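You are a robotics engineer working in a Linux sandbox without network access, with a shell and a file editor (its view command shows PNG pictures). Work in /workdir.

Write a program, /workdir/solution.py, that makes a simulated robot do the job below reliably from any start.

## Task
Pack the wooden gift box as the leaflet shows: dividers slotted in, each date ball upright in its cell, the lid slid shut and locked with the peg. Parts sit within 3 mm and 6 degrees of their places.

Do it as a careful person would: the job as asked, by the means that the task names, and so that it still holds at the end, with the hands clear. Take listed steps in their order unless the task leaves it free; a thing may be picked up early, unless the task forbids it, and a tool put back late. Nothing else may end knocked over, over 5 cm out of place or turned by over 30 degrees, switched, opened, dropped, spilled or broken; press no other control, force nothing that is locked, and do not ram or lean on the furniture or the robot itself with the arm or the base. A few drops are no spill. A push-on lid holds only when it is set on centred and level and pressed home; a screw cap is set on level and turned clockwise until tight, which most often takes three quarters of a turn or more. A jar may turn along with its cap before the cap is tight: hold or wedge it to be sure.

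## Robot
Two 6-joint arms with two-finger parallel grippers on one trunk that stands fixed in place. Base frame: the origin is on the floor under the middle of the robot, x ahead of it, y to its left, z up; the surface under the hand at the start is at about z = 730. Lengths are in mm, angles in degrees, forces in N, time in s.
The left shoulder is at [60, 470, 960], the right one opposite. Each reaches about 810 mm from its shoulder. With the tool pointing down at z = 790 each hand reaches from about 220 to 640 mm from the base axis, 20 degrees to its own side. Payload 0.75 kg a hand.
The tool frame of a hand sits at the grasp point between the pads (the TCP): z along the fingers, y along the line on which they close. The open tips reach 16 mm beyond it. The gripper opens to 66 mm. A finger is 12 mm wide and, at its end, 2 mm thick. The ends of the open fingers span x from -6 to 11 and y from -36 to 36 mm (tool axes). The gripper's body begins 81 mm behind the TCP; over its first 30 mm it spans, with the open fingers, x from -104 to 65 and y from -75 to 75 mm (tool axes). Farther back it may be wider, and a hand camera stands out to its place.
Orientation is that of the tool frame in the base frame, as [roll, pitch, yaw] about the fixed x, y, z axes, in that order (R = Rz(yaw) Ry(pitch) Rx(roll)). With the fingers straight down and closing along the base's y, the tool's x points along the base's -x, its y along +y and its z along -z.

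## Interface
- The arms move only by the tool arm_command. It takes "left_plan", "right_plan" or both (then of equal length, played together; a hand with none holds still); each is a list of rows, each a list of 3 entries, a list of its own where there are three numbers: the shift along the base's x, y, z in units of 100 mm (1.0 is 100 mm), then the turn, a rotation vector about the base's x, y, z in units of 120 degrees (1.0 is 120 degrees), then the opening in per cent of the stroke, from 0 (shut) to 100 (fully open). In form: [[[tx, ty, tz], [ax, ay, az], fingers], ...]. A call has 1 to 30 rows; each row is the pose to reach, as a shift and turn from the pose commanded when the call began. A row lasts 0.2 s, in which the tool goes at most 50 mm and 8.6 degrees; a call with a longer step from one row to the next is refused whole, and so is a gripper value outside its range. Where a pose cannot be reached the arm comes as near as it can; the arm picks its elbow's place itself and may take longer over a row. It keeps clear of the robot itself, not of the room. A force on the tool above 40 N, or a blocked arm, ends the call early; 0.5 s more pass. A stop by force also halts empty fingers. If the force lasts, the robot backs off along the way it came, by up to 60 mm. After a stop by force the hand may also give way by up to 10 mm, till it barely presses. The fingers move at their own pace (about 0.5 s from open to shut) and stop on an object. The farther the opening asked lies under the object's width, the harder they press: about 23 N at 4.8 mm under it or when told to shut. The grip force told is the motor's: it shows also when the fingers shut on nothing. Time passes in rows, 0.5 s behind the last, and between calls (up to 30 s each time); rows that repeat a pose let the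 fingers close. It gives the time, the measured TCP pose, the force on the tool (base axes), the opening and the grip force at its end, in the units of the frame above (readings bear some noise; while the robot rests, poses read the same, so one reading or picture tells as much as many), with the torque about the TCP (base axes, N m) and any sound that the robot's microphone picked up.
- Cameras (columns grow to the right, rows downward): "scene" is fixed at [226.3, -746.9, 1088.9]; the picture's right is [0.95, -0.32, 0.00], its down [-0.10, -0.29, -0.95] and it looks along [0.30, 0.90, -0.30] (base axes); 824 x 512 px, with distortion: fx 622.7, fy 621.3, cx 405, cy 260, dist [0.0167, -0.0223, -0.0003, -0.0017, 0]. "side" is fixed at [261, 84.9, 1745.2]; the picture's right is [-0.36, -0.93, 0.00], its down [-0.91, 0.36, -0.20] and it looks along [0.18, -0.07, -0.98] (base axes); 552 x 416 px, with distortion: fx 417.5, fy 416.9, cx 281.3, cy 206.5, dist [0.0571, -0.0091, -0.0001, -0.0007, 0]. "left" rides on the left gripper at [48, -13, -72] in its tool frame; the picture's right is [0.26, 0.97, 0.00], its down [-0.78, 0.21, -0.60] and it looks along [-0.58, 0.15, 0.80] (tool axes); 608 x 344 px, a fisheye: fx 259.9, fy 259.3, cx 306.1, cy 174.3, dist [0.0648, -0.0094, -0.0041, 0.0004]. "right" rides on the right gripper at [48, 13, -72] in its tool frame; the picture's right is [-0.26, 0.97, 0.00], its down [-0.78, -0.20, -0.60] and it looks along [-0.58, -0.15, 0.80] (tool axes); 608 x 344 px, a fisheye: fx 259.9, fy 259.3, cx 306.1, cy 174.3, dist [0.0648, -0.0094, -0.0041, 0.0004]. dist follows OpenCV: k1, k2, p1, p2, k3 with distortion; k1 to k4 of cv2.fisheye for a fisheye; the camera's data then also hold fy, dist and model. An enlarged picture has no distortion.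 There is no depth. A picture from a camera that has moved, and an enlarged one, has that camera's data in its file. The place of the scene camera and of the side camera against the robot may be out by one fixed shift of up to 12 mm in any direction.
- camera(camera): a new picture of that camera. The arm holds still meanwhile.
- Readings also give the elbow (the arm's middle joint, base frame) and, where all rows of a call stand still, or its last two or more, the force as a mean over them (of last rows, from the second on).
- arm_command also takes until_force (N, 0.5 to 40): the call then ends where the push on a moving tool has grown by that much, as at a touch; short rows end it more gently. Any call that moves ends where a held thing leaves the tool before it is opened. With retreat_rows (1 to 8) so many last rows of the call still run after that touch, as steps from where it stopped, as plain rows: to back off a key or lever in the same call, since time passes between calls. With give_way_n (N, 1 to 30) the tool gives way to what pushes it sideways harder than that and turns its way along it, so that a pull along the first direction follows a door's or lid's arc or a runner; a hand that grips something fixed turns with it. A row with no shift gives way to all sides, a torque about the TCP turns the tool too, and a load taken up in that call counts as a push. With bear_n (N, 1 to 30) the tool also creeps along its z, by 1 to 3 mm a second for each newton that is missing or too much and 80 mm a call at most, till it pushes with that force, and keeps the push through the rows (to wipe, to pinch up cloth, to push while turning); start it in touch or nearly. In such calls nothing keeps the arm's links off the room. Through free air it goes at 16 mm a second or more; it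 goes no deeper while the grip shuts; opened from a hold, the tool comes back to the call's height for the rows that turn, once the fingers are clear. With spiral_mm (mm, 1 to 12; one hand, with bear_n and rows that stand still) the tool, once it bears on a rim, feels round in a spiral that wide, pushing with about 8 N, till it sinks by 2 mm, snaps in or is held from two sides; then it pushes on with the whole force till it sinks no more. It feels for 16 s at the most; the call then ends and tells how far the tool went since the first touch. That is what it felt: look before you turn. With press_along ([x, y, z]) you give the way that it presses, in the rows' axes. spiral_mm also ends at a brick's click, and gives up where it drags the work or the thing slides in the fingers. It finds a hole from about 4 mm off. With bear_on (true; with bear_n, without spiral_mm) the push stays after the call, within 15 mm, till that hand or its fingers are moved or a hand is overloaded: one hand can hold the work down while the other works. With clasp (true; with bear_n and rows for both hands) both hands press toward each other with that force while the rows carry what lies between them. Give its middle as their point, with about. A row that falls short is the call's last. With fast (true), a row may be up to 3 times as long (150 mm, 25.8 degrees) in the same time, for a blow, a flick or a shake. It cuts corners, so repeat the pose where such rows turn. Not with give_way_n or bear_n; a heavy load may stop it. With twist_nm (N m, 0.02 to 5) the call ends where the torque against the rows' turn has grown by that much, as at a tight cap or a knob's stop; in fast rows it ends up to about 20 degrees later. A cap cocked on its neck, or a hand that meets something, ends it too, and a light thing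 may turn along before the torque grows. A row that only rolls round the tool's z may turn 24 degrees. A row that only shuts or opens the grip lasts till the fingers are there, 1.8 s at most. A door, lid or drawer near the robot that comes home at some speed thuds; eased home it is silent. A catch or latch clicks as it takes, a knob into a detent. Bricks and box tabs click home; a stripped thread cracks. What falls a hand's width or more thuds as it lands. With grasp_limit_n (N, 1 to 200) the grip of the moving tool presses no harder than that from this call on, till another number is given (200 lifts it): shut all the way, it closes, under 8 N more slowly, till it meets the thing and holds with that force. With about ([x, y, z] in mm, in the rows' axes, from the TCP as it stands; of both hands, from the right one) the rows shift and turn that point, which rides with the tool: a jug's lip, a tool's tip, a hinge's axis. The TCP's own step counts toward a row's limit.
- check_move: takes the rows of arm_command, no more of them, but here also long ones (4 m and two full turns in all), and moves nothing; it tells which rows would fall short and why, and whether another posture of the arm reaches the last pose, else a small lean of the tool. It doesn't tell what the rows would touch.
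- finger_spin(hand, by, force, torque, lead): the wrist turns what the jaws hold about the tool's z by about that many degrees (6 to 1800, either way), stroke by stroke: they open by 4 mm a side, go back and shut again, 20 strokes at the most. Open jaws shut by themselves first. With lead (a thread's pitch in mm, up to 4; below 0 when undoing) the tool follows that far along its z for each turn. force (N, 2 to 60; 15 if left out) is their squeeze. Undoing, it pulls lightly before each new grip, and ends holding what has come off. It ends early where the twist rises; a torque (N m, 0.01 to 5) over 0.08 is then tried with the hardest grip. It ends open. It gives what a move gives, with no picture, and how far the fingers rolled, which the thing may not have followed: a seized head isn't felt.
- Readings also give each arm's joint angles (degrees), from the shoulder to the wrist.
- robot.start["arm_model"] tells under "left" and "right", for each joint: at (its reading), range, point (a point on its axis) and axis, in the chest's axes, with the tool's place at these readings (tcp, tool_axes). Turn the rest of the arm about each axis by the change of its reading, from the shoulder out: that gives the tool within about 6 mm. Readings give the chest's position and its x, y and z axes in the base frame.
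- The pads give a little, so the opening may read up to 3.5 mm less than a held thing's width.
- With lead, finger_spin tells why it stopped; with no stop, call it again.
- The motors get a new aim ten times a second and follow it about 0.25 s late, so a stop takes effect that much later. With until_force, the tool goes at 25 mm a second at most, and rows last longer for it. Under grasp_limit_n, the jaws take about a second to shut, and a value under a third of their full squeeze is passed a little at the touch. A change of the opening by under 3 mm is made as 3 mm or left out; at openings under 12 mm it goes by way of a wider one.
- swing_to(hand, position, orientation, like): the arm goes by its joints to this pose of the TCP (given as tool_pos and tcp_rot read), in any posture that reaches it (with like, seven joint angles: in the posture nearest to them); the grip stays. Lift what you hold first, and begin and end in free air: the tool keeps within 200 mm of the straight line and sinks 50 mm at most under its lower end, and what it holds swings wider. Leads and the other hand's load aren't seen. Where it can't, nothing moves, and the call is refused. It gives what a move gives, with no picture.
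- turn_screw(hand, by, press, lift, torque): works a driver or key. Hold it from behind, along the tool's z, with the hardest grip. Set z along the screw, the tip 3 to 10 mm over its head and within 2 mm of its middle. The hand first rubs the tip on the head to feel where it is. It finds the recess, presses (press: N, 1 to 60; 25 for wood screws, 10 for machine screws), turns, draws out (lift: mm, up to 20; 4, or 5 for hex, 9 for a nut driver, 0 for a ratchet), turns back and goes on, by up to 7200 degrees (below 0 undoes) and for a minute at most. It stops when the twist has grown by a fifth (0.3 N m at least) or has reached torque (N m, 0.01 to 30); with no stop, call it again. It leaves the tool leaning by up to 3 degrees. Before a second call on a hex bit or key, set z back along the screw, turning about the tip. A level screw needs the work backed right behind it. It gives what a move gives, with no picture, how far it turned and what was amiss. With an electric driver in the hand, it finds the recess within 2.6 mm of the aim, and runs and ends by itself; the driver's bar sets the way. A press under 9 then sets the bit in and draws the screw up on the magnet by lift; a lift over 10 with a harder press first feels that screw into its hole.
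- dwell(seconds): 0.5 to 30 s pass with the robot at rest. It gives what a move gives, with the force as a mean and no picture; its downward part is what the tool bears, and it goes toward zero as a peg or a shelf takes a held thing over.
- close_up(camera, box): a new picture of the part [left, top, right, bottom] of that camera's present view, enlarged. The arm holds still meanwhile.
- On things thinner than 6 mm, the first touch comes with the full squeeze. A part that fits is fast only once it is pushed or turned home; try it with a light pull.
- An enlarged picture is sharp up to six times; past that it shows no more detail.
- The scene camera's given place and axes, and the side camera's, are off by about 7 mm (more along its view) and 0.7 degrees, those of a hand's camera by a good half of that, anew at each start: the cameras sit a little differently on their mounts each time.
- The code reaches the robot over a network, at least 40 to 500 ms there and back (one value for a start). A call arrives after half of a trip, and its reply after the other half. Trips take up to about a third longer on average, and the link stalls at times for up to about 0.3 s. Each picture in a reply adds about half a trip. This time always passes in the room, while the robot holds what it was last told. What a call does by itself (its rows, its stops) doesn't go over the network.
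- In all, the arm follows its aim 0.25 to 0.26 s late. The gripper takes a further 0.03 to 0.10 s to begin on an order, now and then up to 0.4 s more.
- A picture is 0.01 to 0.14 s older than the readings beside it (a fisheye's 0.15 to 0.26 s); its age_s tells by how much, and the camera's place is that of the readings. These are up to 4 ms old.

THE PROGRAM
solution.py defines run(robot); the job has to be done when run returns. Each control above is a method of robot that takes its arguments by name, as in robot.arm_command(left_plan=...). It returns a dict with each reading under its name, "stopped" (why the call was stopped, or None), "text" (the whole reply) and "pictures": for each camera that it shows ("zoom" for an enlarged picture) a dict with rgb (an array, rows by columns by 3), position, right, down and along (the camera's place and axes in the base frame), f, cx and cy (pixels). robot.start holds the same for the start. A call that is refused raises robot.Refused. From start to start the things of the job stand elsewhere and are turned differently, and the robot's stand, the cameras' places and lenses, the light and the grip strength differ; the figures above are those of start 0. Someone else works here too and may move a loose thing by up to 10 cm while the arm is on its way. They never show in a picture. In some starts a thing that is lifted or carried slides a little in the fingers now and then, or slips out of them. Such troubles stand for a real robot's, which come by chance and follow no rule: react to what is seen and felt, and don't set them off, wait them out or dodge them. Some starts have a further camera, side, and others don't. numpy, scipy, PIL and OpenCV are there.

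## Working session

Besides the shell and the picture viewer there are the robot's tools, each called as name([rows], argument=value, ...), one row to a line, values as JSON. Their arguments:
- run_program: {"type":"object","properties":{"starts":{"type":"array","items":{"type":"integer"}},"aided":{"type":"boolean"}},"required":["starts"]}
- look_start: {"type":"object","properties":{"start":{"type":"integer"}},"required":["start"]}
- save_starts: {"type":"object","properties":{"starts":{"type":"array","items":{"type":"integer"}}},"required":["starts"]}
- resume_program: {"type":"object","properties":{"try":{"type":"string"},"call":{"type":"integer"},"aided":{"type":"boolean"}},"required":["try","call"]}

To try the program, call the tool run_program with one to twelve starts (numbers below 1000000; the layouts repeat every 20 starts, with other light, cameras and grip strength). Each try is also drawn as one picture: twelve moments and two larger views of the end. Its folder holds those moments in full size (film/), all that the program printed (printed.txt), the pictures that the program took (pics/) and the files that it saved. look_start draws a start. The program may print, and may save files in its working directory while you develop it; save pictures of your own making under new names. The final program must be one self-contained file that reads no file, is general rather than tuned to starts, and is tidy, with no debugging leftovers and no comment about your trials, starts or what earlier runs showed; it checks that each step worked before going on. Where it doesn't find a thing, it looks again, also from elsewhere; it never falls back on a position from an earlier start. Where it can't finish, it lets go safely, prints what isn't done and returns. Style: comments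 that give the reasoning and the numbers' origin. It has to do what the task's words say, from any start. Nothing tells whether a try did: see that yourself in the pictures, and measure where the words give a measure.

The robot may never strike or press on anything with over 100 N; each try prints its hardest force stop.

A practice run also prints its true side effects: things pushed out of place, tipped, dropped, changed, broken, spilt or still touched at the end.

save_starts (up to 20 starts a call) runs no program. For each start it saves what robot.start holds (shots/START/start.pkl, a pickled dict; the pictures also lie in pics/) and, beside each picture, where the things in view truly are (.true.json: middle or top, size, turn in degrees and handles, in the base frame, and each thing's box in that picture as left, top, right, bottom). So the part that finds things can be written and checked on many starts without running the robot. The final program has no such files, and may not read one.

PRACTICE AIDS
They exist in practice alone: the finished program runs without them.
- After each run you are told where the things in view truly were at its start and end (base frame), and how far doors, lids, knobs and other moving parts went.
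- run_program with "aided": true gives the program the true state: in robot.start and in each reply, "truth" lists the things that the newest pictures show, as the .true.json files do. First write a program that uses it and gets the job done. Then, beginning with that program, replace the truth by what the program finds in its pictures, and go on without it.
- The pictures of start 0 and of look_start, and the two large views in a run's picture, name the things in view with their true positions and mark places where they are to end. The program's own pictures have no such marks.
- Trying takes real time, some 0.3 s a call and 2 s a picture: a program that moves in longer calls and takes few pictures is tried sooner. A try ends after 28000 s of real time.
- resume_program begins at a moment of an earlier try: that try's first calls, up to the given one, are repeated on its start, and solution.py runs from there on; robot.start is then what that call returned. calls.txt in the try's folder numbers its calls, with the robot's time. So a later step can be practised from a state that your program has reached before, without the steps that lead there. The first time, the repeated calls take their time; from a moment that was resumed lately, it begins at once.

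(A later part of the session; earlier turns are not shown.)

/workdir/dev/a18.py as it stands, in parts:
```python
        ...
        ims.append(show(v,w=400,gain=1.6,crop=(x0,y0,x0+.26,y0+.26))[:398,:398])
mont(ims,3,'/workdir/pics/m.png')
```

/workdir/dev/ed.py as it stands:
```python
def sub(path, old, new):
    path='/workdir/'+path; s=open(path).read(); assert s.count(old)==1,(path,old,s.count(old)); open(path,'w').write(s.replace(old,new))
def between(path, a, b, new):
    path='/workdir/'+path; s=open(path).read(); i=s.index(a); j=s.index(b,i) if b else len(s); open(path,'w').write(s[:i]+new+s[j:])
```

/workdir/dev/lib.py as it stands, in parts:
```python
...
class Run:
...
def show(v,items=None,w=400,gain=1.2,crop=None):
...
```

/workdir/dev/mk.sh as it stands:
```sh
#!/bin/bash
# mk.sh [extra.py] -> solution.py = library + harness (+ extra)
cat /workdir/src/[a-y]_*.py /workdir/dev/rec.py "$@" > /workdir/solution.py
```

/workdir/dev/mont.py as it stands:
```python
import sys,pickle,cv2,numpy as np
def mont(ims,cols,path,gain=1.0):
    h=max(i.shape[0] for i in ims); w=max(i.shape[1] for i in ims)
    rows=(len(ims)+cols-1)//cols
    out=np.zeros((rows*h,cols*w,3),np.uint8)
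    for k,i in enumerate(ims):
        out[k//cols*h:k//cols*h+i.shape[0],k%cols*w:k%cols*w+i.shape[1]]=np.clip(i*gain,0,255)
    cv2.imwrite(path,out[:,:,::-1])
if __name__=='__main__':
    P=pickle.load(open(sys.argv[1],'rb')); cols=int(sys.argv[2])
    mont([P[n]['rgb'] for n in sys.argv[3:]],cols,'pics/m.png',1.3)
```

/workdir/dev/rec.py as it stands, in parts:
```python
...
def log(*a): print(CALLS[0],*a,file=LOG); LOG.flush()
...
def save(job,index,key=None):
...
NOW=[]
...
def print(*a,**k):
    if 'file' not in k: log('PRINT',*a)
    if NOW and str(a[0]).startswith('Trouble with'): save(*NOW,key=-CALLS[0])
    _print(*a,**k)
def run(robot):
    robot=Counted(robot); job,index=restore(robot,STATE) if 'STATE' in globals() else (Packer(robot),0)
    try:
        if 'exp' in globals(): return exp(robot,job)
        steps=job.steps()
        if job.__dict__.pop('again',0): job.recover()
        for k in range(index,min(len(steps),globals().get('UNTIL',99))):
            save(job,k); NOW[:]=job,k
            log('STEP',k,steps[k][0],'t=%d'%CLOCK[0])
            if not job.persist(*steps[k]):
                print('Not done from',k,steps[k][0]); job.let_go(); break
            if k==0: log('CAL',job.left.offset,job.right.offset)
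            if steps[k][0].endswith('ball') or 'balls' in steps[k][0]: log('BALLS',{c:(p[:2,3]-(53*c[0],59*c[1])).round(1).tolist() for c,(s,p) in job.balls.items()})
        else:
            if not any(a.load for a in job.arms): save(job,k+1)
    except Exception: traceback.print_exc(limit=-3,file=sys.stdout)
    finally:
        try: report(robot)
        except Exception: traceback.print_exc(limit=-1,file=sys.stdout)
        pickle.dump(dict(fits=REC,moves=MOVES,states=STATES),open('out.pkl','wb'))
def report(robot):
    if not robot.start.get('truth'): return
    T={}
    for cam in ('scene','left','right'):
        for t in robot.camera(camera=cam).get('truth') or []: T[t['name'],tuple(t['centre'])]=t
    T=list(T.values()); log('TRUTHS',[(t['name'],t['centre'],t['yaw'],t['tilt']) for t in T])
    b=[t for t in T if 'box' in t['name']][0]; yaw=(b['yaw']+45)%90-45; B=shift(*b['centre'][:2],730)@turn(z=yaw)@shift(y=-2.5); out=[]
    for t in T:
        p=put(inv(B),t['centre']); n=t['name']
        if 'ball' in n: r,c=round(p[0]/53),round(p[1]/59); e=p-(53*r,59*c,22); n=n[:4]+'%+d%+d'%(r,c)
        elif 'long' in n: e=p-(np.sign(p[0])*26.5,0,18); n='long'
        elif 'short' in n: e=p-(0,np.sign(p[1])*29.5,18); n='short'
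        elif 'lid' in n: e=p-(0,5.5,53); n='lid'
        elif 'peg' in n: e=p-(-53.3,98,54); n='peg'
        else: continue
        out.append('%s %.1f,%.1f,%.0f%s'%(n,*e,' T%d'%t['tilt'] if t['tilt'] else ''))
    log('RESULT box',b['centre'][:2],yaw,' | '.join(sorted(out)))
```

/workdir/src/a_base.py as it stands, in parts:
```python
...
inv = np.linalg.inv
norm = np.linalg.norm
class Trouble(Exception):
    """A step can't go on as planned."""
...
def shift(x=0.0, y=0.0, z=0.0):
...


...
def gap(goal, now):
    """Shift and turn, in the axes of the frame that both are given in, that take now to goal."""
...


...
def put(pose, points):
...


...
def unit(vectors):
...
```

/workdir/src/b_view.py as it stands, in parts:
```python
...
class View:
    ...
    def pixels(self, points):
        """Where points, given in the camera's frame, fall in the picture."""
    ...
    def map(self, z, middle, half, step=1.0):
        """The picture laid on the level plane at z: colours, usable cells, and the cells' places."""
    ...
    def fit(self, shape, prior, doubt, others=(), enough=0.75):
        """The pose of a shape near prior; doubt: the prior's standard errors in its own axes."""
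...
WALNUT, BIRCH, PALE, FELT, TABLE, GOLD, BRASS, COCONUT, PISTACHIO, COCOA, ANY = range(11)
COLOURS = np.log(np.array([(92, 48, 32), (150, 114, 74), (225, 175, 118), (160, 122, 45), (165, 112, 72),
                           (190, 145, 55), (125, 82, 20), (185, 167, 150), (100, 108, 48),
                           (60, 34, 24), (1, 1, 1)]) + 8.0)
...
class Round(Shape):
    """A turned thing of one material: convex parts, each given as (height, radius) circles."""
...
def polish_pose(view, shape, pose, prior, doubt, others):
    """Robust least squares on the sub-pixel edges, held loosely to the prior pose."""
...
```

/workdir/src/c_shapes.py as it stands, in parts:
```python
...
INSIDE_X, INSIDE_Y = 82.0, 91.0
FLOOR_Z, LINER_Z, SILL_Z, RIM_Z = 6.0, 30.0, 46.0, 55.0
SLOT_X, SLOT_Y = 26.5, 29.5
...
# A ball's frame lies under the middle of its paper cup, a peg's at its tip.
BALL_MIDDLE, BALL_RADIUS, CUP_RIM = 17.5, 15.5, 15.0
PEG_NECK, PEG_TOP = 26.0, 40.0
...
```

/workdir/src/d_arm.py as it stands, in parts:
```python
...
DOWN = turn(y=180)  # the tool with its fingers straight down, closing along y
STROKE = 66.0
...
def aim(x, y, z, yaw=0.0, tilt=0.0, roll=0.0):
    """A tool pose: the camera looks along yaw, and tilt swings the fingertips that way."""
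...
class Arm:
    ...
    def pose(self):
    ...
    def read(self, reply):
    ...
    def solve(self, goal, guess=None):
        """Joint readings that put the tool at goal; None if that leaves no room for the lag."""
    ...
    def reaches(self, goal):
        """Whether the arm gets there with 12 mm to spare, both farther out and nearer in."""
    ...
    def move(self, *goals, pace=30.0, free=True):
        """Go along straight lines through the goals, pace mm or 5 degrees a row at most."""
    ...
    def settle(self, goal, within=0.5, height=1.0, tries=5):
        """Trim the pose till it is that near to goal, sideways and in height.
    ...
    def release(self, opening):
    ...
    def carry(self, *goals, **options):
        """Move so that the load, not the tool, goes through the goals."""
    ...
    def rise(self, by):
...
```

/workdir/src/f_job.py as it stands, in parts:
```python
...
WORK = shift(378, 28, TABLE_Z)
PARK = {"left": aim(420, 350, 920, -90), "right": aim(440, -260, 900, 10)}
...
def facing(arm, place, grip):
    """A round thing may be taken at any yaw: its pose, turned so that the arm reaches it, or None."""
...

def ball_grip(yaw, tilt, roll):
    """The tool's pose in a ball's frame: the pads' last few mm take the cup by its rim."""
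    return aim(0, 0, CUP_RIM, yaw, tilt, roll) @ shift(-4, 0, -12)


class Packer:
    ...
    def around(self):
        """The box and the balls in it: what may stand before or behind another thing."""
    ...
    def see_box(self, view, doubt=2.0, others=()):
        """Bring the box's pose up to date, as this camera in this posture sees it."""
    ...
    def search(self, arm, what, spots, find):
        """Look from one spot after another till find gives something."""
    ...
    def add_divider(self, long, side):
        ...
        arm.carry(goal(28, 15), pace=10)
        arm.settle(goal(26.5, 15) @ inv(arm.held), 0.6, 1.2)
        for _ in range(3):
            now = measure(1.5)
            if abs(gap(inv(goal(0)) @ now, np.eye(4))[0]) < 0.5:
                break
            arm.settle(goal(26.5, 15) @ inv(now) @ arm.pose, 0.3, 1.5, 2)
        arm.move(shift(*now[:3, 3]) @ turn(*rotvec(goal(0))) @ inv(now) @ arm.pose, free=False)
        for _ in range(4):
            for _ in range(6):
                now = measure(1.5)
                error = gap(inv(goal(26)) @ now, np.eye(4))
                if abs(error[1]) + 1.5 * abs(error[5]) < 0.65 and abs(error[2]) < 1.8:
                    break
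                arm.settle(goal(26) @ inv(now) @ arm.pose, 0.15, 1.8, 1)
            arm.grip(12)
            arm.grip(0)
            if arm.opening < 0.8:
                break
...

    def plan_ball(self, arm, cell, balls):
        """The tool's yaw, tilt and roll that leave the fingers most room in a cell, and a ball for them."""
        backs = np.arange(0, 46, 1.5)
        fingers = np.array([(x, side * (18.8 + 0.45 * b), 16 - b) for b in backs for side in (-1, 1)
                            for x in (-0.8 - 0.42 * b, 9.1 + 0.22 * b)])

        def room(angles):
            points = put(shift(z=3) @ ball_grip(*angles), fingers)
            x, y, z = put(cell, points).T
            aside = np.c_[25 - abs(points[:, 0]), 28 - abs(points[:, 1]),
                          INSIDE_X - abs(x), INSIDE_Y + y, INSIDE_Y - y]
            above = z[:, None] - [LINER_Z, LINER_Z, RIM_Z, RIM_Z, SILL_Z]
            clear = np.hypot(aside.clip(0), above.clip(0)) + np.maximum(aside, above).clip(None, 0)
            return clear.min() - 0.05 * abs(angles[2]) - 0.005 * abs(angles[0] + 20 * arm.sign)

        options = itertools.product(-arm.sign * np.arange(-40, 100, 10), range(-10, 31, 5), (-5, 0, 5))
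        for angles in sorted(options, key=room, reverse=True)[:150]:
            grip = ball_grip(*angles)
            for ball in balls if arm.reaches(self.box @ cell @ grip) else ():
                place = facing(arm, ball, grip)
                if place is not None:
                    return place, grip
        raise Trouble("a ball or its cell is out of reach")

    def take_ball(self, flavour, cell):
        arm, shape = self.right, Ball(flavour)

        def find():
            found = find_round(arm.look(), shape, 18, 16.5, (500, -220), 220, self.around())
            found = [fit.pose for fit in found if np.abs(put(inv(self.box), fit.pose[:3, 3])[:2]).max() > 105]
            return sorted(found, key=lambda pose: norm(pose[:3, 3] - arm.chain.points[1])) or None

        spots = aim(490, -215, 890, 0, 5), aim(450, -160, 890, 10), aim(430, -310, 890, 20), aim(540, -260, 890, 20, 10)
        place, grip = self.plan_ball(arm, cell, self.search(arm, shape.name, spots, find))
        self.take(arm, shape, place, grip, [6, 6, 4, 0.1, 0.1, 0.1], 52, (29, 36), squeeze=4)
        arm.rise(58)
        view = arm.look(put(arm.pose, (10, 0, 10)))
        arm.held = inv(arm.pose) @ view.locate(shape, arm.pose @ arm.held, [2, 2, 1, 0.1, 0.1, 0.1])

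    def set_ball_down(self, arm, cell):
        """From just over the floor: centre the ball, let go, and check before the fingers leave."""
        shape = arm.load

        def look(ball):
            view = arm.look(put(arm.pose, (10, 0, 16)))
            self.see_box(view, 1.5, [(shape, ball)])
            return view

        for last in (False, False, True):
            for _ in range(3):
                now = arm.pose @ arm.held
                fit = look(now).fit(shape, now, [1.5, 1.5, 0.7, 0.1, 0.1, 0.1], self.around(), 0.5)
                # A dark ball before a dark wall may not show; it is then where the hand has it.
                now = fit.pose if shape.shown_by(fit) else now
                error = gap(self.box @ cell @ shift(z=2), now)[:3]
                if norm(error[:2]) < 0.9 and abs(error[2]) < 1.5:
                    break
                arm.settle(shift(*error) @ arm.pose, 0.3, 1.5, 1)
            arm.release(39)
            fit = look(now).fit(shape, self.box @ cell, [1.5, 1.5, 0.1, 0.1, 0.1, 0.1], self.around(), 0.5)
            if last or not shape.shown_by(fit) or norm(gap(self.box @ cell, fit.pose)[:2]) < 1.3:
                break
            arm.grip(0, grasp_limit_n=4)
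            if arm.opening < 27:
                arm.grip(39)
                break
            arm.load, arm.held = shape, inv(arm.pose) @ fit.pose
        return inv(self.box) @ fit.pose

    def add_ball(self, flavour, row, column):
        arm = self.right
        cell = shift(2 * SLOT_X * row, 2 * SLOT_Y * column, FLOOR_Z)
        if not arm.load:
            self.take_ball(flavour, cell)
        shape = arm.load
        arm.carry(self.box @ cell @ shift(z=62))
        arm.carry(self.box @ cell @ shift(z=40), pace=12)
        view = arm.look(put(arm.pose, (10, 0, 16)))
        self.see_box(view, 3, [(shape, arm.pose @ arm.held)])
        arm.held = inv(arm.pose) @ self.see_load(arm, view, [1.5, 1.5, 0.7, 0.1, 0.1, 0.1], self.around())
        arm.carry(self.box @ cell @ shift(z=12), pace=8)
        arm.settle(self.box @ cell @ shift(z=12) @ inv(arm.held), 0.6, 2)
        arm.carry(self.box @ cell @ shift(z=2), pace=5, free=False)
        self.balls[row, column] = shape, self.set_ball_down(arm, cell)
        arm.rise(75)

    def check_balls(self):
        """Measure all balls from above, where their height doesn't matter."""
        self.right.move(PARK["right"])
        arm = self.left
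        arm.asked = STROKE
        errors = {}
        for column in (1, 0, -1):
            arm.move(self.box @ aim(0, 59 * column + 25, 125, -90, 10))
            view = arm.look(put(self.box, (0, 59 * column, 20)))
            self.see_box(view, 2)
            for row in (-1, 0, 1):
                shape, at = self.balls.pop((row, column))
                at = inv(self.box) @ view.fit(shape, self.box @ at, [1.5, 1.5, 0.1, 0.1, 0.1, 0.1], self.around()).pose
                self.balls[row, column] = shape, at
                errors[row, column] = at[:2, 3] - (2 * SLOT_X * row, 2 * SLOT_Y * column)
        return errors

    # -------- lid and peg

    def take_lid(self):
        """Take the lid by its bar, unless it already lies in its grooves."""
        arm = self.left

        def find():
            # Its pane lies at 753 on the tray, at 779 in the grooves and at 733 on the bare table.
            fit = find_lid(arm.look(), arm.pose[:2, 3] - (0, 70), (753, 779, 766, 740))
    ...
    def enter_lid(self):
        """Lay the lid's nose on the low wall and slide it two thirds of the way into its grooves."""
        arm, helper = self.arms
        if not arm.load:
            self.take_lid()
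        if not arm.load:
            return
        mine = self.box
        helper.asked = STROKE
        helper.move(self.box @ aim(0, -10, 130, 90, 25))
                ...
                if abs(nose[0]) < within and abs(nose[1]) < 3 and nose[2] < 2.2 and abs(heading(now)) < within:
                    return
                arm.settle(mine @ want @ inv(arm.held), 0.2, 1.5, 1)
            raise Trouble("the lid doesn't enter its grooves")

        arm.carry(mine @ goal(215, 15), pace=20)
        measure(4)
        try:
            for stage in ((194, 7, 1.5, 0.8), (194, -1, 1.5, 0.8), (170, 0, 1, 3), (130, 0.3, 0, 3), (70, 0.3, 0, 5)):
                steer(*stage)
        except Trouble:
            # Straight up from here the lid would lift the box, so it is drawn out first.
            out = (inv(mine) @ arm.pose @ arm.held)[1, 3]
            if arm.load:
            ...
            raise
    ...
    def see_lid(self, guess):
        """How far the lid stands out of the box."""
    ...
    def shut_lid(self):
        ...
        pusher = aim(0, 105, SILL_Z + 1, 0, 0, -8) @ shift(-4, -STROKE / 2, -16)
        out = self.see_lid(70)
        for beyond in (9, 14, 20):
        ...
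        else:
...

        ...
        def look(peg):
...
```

View /workdir/runs/022_start0/film.png

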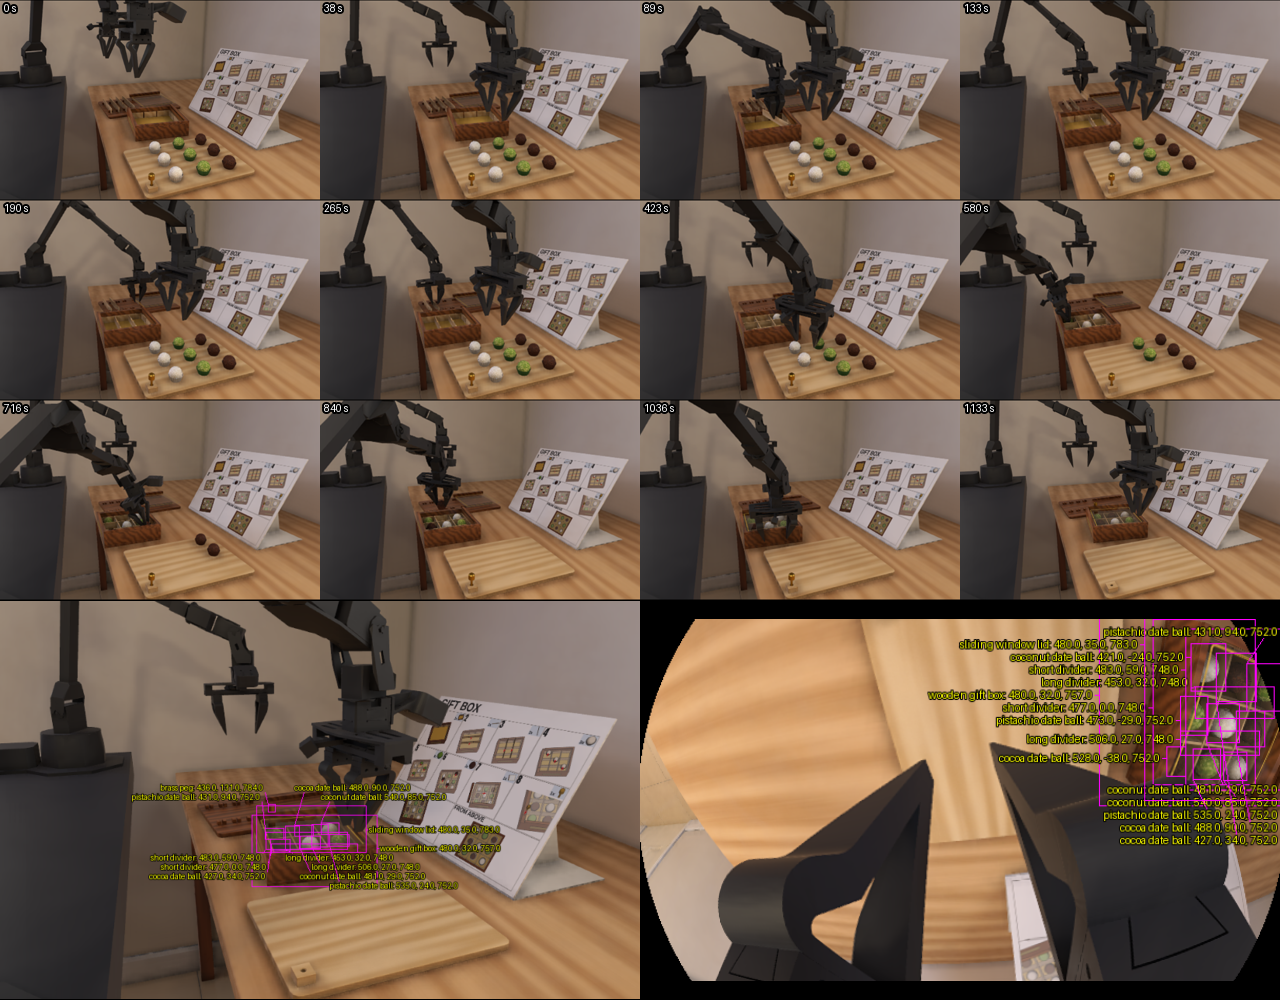

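```bash
cd /workdir && cat > dev/a20.py <<'EOF'
from lib import *
# per cell: last placement view vs overhead view
for name in sys.argv[1:]:
    R=Run(name); place={}; over={}; box=None
    for k,d in enumerate(R.fits):
        n=d['shape'][1].get('name','')
        if n=='box': box=d['fit']; kb=k
        if 'ball' in n and box is not None:
            p=put(inv(box),d['fit'][:3,3]); key=(round(p[0]/53),round(p[1]/59))
            if d['by'].startswith('set_ball_down') and d['doubt'][2]==0.1: place[key]=(k,box,p)
            if d['by'].startswith(('check_balls','see_balls')) and key not in over: over[key]=(k,box,p)
    for key in sorted(over):
        k,box,p=place[key]; ko,bo,po=over[key]; v=R[k]; c=np.r_[53*key[0],59*key[1],6]
        ray=unit(put(inv(box),v.pose[:3,3])-(p+(0,0,17))); vo=put(inv(bo),R.fits[ko]['pose'][:3,3])-(po+(0,0,17)); vo=unit(vo)
        d=(po-p)[:2]; h=unit(ray[:2])
        print(name[-7:],key,v.shape.name[:5],'#%d s%.2f'%(k,v.share),(p-c)[:2].round(1),'over #%d s%.2f'%(ko,R.fits[ko]['share']),(po-c)[:2].round(1),'obl %d/%d'%(np.degrees(np.arccos(ray[2])),np.degrees(np.arccos(vo[2]))),'away %.1f side %.1f'%(-d@h,d@(h[1],-h[0])))
EOF
python3 dev/a20.py 019_start0 019_start5
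```

```text
_start0 (-1, -1) cocon #189 s0.67 [-0.6  0.6] over #311 s0.65 [-0.2  0.8] obl 30/28 away 0.2 side 0.3
_start0 (-1, 0) cocoa #285 s0.51 [-0.6 -0.4] over #307 s0.64 [ 0.1 -0.2] obl 28/29 away 0.6 side 0.5
_start0 (-1, 1) pista #219 s0.85 [-0.8 -1.2] over #303 s0.57 [-1.9 -0.3] obl 46/28 away -1.2 side 0.8
_start0 (0, -1) pista #230 s0.51 [-0.9  0.1] over #312 s0.55 [-0.4  1.2] obl 28/25 away 1.3 side -0.3
_start0 (0, 0) cocon #168 s0.54 [ 0.7 -0.6] over #308 s0.59 [1.6 0.1] obl 39/26 away 0.7 side 0.8
_start0 (0, 1) cocoa #301 s0.76 [0.4 0. ] over #304 s0.56 [1.6 1.6] obl 48/25 away 1.9 side 0.2
_start0 (1, -1) cocoa #269 s0.71 [-0.7 -1.1] over #313 s0.52 [ 0.4 -1.4] obl 52/32 away 1.1 side 0.5
_start0 (1, 0) pista #252 s0.74 [-0.3  0.5] over #309 s0.50 [ 0.9 -0.7] obl 52/32 away 1.4 side -0.9
_start0 (1, 1) cocon #151 s0.67 [ 0.9 -0.5] over #305 s0.63 [1.4 0.5] obl 57/31 away 1.0 side 0.3
_start5 (-1, -1) cocon #175 s0.66 [ 0.1 -0.1] over #307 s0.54 [ 1.3 -0.3] obl 30/28 away 1.1 side 0.4
_start5 (-1, 0) cocoa #282 s0.46 [-0.   0.8] over #303 s0.69 [0.7 1. ] obl 29/28 away 0.6 side 0.4
_start5 (-1, 1) pista #201 s0.71 [-0.9  0.6] over #299 s0.57 [-1.3  1.7] obl 40/27 away -0.6 side 1.1
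_start5 (0, -1) pista #217 s0.40 [-0.6  0.1] over #308 s0.57 [0.1 1.1] obl 27/26 away 1.2 side -0.5
_start5 (0, 0) cocon #154 s0.56 [0.8 0.4] over #304 s0.59 [1.2 0.1] obl 37/26 away 0.4 side -0.2
_start5 (0, 1) cocoa #297 s0.71 [-0.2 -0.1] over #300 s0.63 [0.9 1. ] obl 48/25 away 1.5 side 0.4
_start5 (1, -1) cocoa #262 s0.62 [-0.3  1.1] over #309 s0.57 [0.2 0.6] obl 51/32 away 0.7 side -0.0
_start5 (1, 0) pista #239 s0.57 [0.  0.6] over #305 s0.49 [ 0.5 -0.8] obl 46/32 away 0.8 side -1.3
_start5 (1, 1) cocon #137 s0.77 [-0.2  0.7] over #301 s0.68 [1.1 1.6] obl 56/32 away 1.5 side 0.1
```

```bash
cd /workdir && cat > dev/a21.py <<'EOF'
from lib import *
R=Run(sys.argv[1]); ims=[]
for k in map(int,sys.argv[2:]):
    v=R[k]; c=v.pixels(put(inv(v.pose)@v.fitted,(0,0,16))); h=v.focal[0]*30/norm(v.pose[:3,3]-v.fitted[:3,3])
    x0,y0=np.clip(c-h,0,v.width-2*h)/v.width; w=2*h/v.width
    ims.append(cv2.resize(show(v,w=300,gain=1.7,crop=(x0,y0,x0+w,y0+w)),(300,300)))
mont(ims,4,'/workdir/pics/m.png')
EOF
python3 dev/a21.py 019_start0 151 219 301 269 305 303 304 313
```

```text
(no output)
```

View /workdir/pics/m.png

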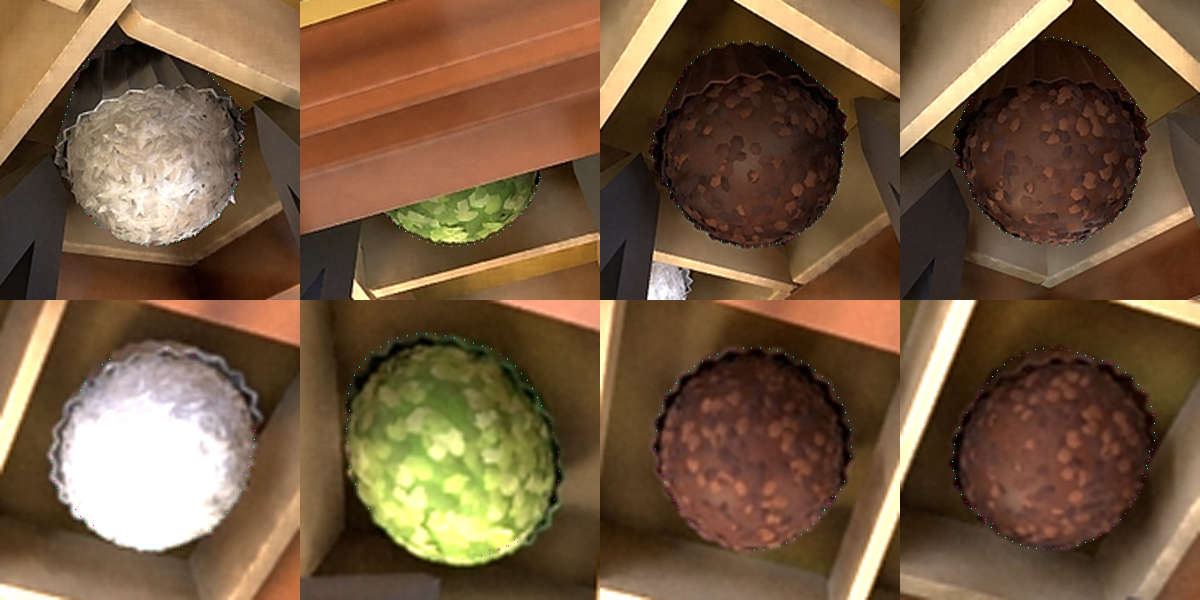

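```bash
cd /workdir && cat > dev/a22.py <<'EOF'
from lib import *
class B2(Ball):
    def __init__(s,fl,mid,rad,cupz,cupr,mode):
        dome=[(mid+rad*np.sin(a),rad*np.cos(a)) for a in np.radians(np.arange(-30,90,6))]
        Round.__init__(s,'b',[[(0,11.5),(cupz,cupr)],dome],fl,least=.33); s.mode=mode; s.cupz=cupz
    def edges(s,view,pose,others=()):
        P,px,n,st=super().edges(view,pose,others)
        if not len(P): return P,px,n,st
        cup=(P[:,2]<s.cupz+.01)
        if s.mode=='dome': return P[~cup],px[~cup],n[~cup],st[~cup]
        if s.mode=='dark': st=st+cup[:,None]*(COLOURS[s.own]-COLOURS[COCOA])
        return P,px,n,st
S=[]
for name in ('019_start0','019_start5'):
    R=Run(name); place={}; over={}; box=None
    for k,d in enumerate(R.fits):
        n=d['shape'][1].get('name','')
        if n=='box': box=d['fit']
        if 'ball' in n and box is not None:
            p=put(inv(box),d['fit'][:3,3]); key=(round(p[0]/53),round(p[1]/59))
            if d['by'].startswith('set_ball_down') and d['doubt'][2]==0.1: place[key]=(R[k],box)
            if d['by'].startswith('check_balls'): over[key]=(R[k],box)
    S+=[(key,place[key],over[key]) for key in over if key!=(-1,1)]
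def meas(vb,par):
    v,box=vb; b=inv(v.pose); sh=B2(v.shape.own,*par); oth=[(s,b@p) for s,p in v.others+v.hands]
    pr=b@v.fitted; f=polish_pose(v,sh,pr,pr,np.array([3,3,.1,.1,.1,.1]),oth); f=polish_pose(v,sh,f.pose,pr,np.array([3,3,.1,.1,.1,.1]),oth)
    p=put(inv(box)@v.pose,f.pose[:3,3]); return p[:2],f.share,unit((put(inv(box),v.pose[:3,3])-p)[:2])
for par in [(17.5,15.5,15,17.2,'own'),(17,15.5,14.5,17.2,'own'),(17.5,15.5,15,17.2,'dark'),(17,15.5,14.5,17.2,'dark'),(16.5,15.5,14,17.2,'dark'),(17,15.8,14.5,17,'dark'),(17,15.2,14.5,17,'dark'),(17.5,15.5,15,17.2,'dome'),(16.8,15.5,15,17.2,'dome'),(16.8,16,15,17.2,'dome')]:
    D=[];sh=[]
    for key,a,b in S:
        p,s1,h=meas(a,par); o,s2,_=meas(b,par); d=o-p; D.append((-d@h,d@(h[1],-h[0]))); sh.append((s1,s2))
    D=np.array(D); print(par,'mean',D.mean(0),'sd',D.std(0),'max %.1f'%norm(D,axis=1).max(),'share',np.mean(sh,0))
EOF
python3 dev/a22.py
```

```text
(17.5, 15.5, 15, 17.2, 'own') mean [1.07 0.04] sd [0.46 0.56] max 2.2 share [0.61 0.58]
(17, 15.5, 14.5, 17.2, 'own') mean [ 0.7  -0.18] sd [0.48 0.55] max 2.0 share [0.56 0.57]
(17.5, 15.5, 15, 17.2, 'dark') mean [1.04 0.  ] sd [0.59 0.54] max 2.2 share [0.62 0.49]
(17, 15.5, 14.5, 17.2, 'dark') mean [ 0.63 -0.27] sd [0.57 0.6 ] max 2.0 share [0.56 0.48]
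(16.5, 15.5, 14, 17.2, 'dark') mean [ 0.37 -0.58] sd [0.72 0.63] max 2.1 share [0.47 0.46]
(17, 15.8, 14.5, 17, 'dark') mean [1.02 0.04] sd [0.56 0.56] max 2.3 share [0.59 0.47]
(17, 15.2, 14.5, 17, 'dark') mean [ 0.62 -0.7 ] sd [0.79 0.86] max 2.6 share [0.41 0.41]
(17.5, 15.5, 15, 17.2, 'dome') mean [ 0.65 -0.06] sd [0.8 0.5] max 1.8 share [0.75 0.71]
(16.8, 15.5, 15, 17.2, 'dome') mean [-0.1 -0.4] sd [0.51 0.81] max 2.2 share [0.73 0.73]
(16.8, 16, 15, 17.2, 'dome') mean [0.88 0.12] sd [0.44 0.6 ] max 1.8 share [0.74 0.69]
```

```bash
cd /workdir && python3 - <<'EOF'
s=open('dev/a22.py').read()
s=s.replace("def __init__(s,fl,mid,rad,cupz,cupr,mode):","def __init__(s,fl,dz,rad,cupr,mode):\n        mid=17.5+dz; cupz=15+dz").replace("(0,11.5)","(dz,11.5)")
a=s.index("for par in ["); b=s.index("\n",a)
s=s[:a]+"for par in [(dz,r,cr,m) for m,cr in (('own',17.2),('dome',17.2)) for r in (15.5,15.75,16) for dz in (-.6,-1.2)]:"+s[b:]
open('dev/a22.py','w').write(s)
EOF
python3 dev/a22.py
```

```text
(-0.6, 15.5, 17.2, 'own') mean [ 0.57 -0.25] sd [0.42 0.57] max 1.8 share [0.55 0.55]
(-1.2, 15.5, 17.2, 'own') mean [ 0.16 -0.46] sd [0.57 0.55] max 2.0 share [0.43 0.53]
(-0.6, 15.75, 17.2, 'own') mean [ 0.71 -0.03] sd [0.37 0.49] max 1.6 share [0.62 0.59]
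(-1.2, 15.75, 17.2, 'own') mean [ 0.12 -0.17] sd [0.44 0.28] max 1.0 share [0.53 0.57]
(-0.6, 16, 17.2, 'own') mean [0.97 0.29] sd [0.39 0.31] max 1.7 share [0.62 0.64]
(-1.2, 16, 17.2, 'own') mean [ 0.36 -0.  ] sd [0.28 0.34] max 1.3 share [0.59 0.59]
(-0.6, 15.5, 17.2, 'dome') mean [ 0.03 -0.35] sd [0.51 0.77] max 2.2 share [0.71 0.72]
(-1.2, 15.5, 17.2, 'dome') mean [-0.63 -0.65] sd [0.59 0.74] max 2.4 share [0.66 0.72]
(-0.6, 15.75, 17.2, 'dome') mean [ 0.49 -0.14] sd [0.55 0.59] max 1.8 share [0.73 0.69]
(-1.2, 15.75, 17.2, 'dome') mean [-0.14 -0.45] sd [0.53 0.65] max 2.2 share [0.72 0.7 ]
(-0.6, 16, 17.2, 'dome') mean [1.01 0.14] sd [0.49 0.6 ] max 1.9 share [0.73 0.69]
(-1.2, 16, 17.2, 'dome') mean [ 0.2  -0.14] sd [0.39 0.57] max 1.6 share [0.71 0.69]
```

```bash
cd /workdir/dev && python3 - <<'EOF'
from ed import *
sub('src/c_shapes.py','BALL_MIDDLE, BALL_RADIUS, CUP_RIM = 17.5, 15.5, 15.0','BALL_MIDDLE, BALL_RADIUS, CUP_RIM = 17.0, 15.9, 14.5')
p='src/f_job.py'
sub(p,'''def ball_grip(yaw, tilt, roll):''','''def cell_pose(row, column):
    """A ball's place in the box. It sinks into the felt a little."""
    return shift(2 * SLOT_X * row, 2 * SLOT_Y * column, FLOOR_Z - 0.7)


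def ball_grip(yaw, tilt, roll):''')
sub(p,'aim(0, 0, CUP_RIM, yaw, tilt, roll)','aim(0, 0, CUP_RIM + 0.5, yaw, tilt, roll)')
between(p,'    def plan_ball(','    def take_ball','''    def cell_grips(self, arm, cell):
        """The grips that reach a ball in a cell, those that leave the fingers most room first."""
        backs = np.arange(0, 46, 1.5)
        fingers = np.array([(x, side * (18.8 + 0.45 * b), 16 - b) for b in backs for side in (-1, 1)
                            for x in (-0.8 - 0.42 * b, 9.1 + 0.22 * b)])

        def room(angles):
            grip = ball_grip(*angles)
            points = put(shift(z=3) @ grip, fingers)
            x, y, z = put(cell, points).T
            aside = np.c_[25 - abs(points[:, 0]), 28 - abs(points[:, 1]),
                          INSIDE_X - abs(x), INSIDE_Y + y, INSIDE_Y - y]
            above = z[:, None] - [LINER_Z, LINER_Z, RIM_Z, RIM_Z, SILL_Z]
            clear = np.hypot(aside.clip(0), above.clip(0)) + np.maximum(aside, above).clip(None, 0)
            # The camera has to see the ball's middle over the rim.
            sight = (grip @ arm.eye)[:3, 3] - (0, 0, BALL_MIDDLE)
            at_rim = put(cell, sight * (RIM_Z - FLOOR_Z - BALL_MIDDLE) / sight[2])
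            hidden = max(0, *(np.abs(at_rim[:2]) + 5 - (INSIDE_X, INSIDE_Y)))
            return clear.min() - 0.15 * hidden - 0.05 * abs(angles[2]) - 0.005 * abs(angles[0] + 20 * arm.sign)

        options = itertools.product(-arm.sign * np.arange(-40, 100, 10), range(-10, 31, 5), (-5, 0, 5))
        grips = (ball_grip(*angles) for angles in sorted(options, key=room, reverse=True)[:150])
        return (grip for grip in grips if arm.reaches(self.box @ cell @ grip))

''')
sub(p,'''        place, grip = self.plan_ball(arm, cell, self.search(arm, shape.name, spots, find))
''','''        balls = self.search(arm, shape.name, spots, find)
        plans = ((facing(arm, ball, grip), grip) for grip in self.cell_grips(arm, cell) for ball in balls)
        place, grip = next((plan for plan in plans if plan[0] is not None), (None, None))
        if place is None:
            raise Trouble(f"the {shape.name} or its cell is out of reach")
''')
sub(p,"cell = shift(2 * SLOT_X * row, 2 * SLOT_Y * column, FLOOR_Z)\n        if not arm.load","cell = cell_pose(row, column)\n        if not arm.load")
sub(p,"error = gap(self.box @ cell @ shift(z=2), now)[:3]","error = gap(self.box @ cell @ shift(z=2.5), now)[:3]")
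sub(p,"arm.carry(self.box @ cell @ shift(z=2), pace=5","arm.carry(self.box @ cell @ shift(z=2.5), pace=5")
between(p,'    def check_balls(','    # -------- lid and peg','''    def see_balls(self):
        """Measure all balls from above; gives how far each is from the middle of its cell."""
        arm = self.left
        arm.asked = STROKE
        errors = {}
        for column in (1, 0, -1):
            arm.move(self.box @ aim(0, 59 * column + 25, 125, -90, 10))
            view = arm.look(put(self.box, (0, 59 * column, 20)))
            self.see_box(view, 2)
            for row in (-1, 0, 1):
                shape, _ = self.balls.pop((row, column))
                cell = cell_pose(row, column)
                at = view.fit(shape, self.box @ cell, [2.5, 2.5, 0.1, 0.1, 0.1, 0.1], self.around(), 0.55).pose
                self.balls[row, column] = shape, inv(self.box) @ at
                errors[row, column] = norm(gap(at, self.box @ cell)[:2])
        return errors

    def centre_ball(self, row, column):
        """Take hold of a ball in its cell, with the nearer arm, and set it down anew."""
        arm, other = self.arms if column >= 0 else self.arms[::-1]
        other.move(PARK[other.side])
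        cell = cell_pose(row, column)
        shape, at = self.balls[row, column]
        grip = next(self.cell_grips(arm, cell))
        arm.asked = 41
        arm.move(self.box @ at @ shift(z=75) @ grip)
        arm.move(self.box @ at @ shift(z=28) @ grip, pace=12)
        self.see_box(arm.look(put(arm.pose, (10, 0, 16))), 3)
        arm.settle(self.box @ at @ shift(z=20) @ grip, 0.6, 2)
        arm.move(self.box @ at @ shift(z=1) @ grip, pace=5, free=False)
        arm.grip(0, grasp_limit_n=4)
        if arm.opening > 27:
            del self.balls[row, column]
            arm.load, arm.held = shape, inv(arm.pose) @ self.box @ at
            self.balls[row, column] = shape, self.set_ball_down(arm, cell)
        arm.release(39)
        arm.rise(75)

    def check_balls(self):
        for last in (False, False, False, True):
            self.right.move(PARK["right"])
            errors = self.see_balls()
            # The measure is good to about 0.7 mm, and 3 mm are allowed.
            wrong = [cell for cell, error in errors.items() if error > (2.5 if last else 1.8)]
            if not wrong:
                return
            if last:
                raise Trouble("a ball doesn't stay in the middle of its cell")
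            for cell in wrong:
                self.centre_ball(*cell)

''')
sub(p,"(170, 0, 1, 3), (130, 0.3, 0, 3), (70, 0.3, 0, 5)):","(170, 0, 1, 3), (135, 0.3, 0, 5)):")
sub(p,"slide it two thirds of the way into its grooves","slide it 50 mm into its grooves")
sub(p,"out = self.see_lid(70)","out = self.see_lid(135)")
sub(p,'''        for _ in range(4):
            arm.carry(lid @ hole @ shift(z=7), pace=6)''','''        for _ in range(6):
            arm.carry(lid @ hole @ shift(z=7), pace=6)''')
r='dev/rec.py'
sub(r,"            if k==0: log('CAL'","            if 16<=k<20: report(robot,False)\n            if k==0: log('CAL'")
sub(r,"def report(robot):","def report(robot,end=True):")
sub(r,"log('TRUTHS',[(t['name'],t['centre'],t['yaw'],t['tilt']) for t in T])","log('TRUTHS',[(t['name'],t['centre'],t['yaw'],t['tilt']) for t in T])\n    if end is None: return")
sub(r,"('scene','left','right'):","('scene','left','right')[:3 if end else 1]:")
sub(r,"save(*NOW,key=-CALLS[0])\n","report(NOW[0].robot,None); save(*NOW,key=-CALLS[0])\n")
EOF
cd .. && dev/mk.sh && cat > dev/a23.py <<'EOF'
from lib import *
class R: start=pickle.load(open('/workdir/shots/5/start.pkl','rb'))
J=Packer(R); J.box=WORK
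for A in J.arms:
    A.angles=A.solve(PARK[A.side])
    for c in itertools.product((-1,0,1),repeat=2):
        g=next(J.cell_grips(A,cell_pose(*c)),None)
        if g is not None: d=g@DOWN; print(A.side,c,Rotation.from_matrix(d[:3,:3]).as_euler('ZYX',degrees=True).round())
        else: print(A.side,c,None)
EOF
python3 dev/a23.py
```

```text
left (-1, -1) [ 0. -0. -5.]
left (-1, 0) [ 0. -0.  0.]
left (-1, 1) [-0. -0.  5.]
left (0, -1) [-40. -10.  -5.]
left (0, 0) [ 0. -0.  0.]
left (0, 1) [-0. -0.  5.]
left (1, -1) [-40. -20.   0.]
left (1, 0) [ 0. -0.  0.]
left (1, 1) [-0. -0.  5.]
right (-1, -1) [40. 10.  0.]
right (-1, 0) [ 0. -0.  0.]
right (-1, 1) [ 20. -10.   5.]
right (0, -1) [90. -0.  0.]
right (0, 0) [  0. -10.   0.]
right (0, 1) [ 40. -20.  -0.]
right (1, -1) [-40. -20.   0.]
right (1, 0) [-10. -20.   5.]
right (1, 1) [ 50. -30.   5.]
```

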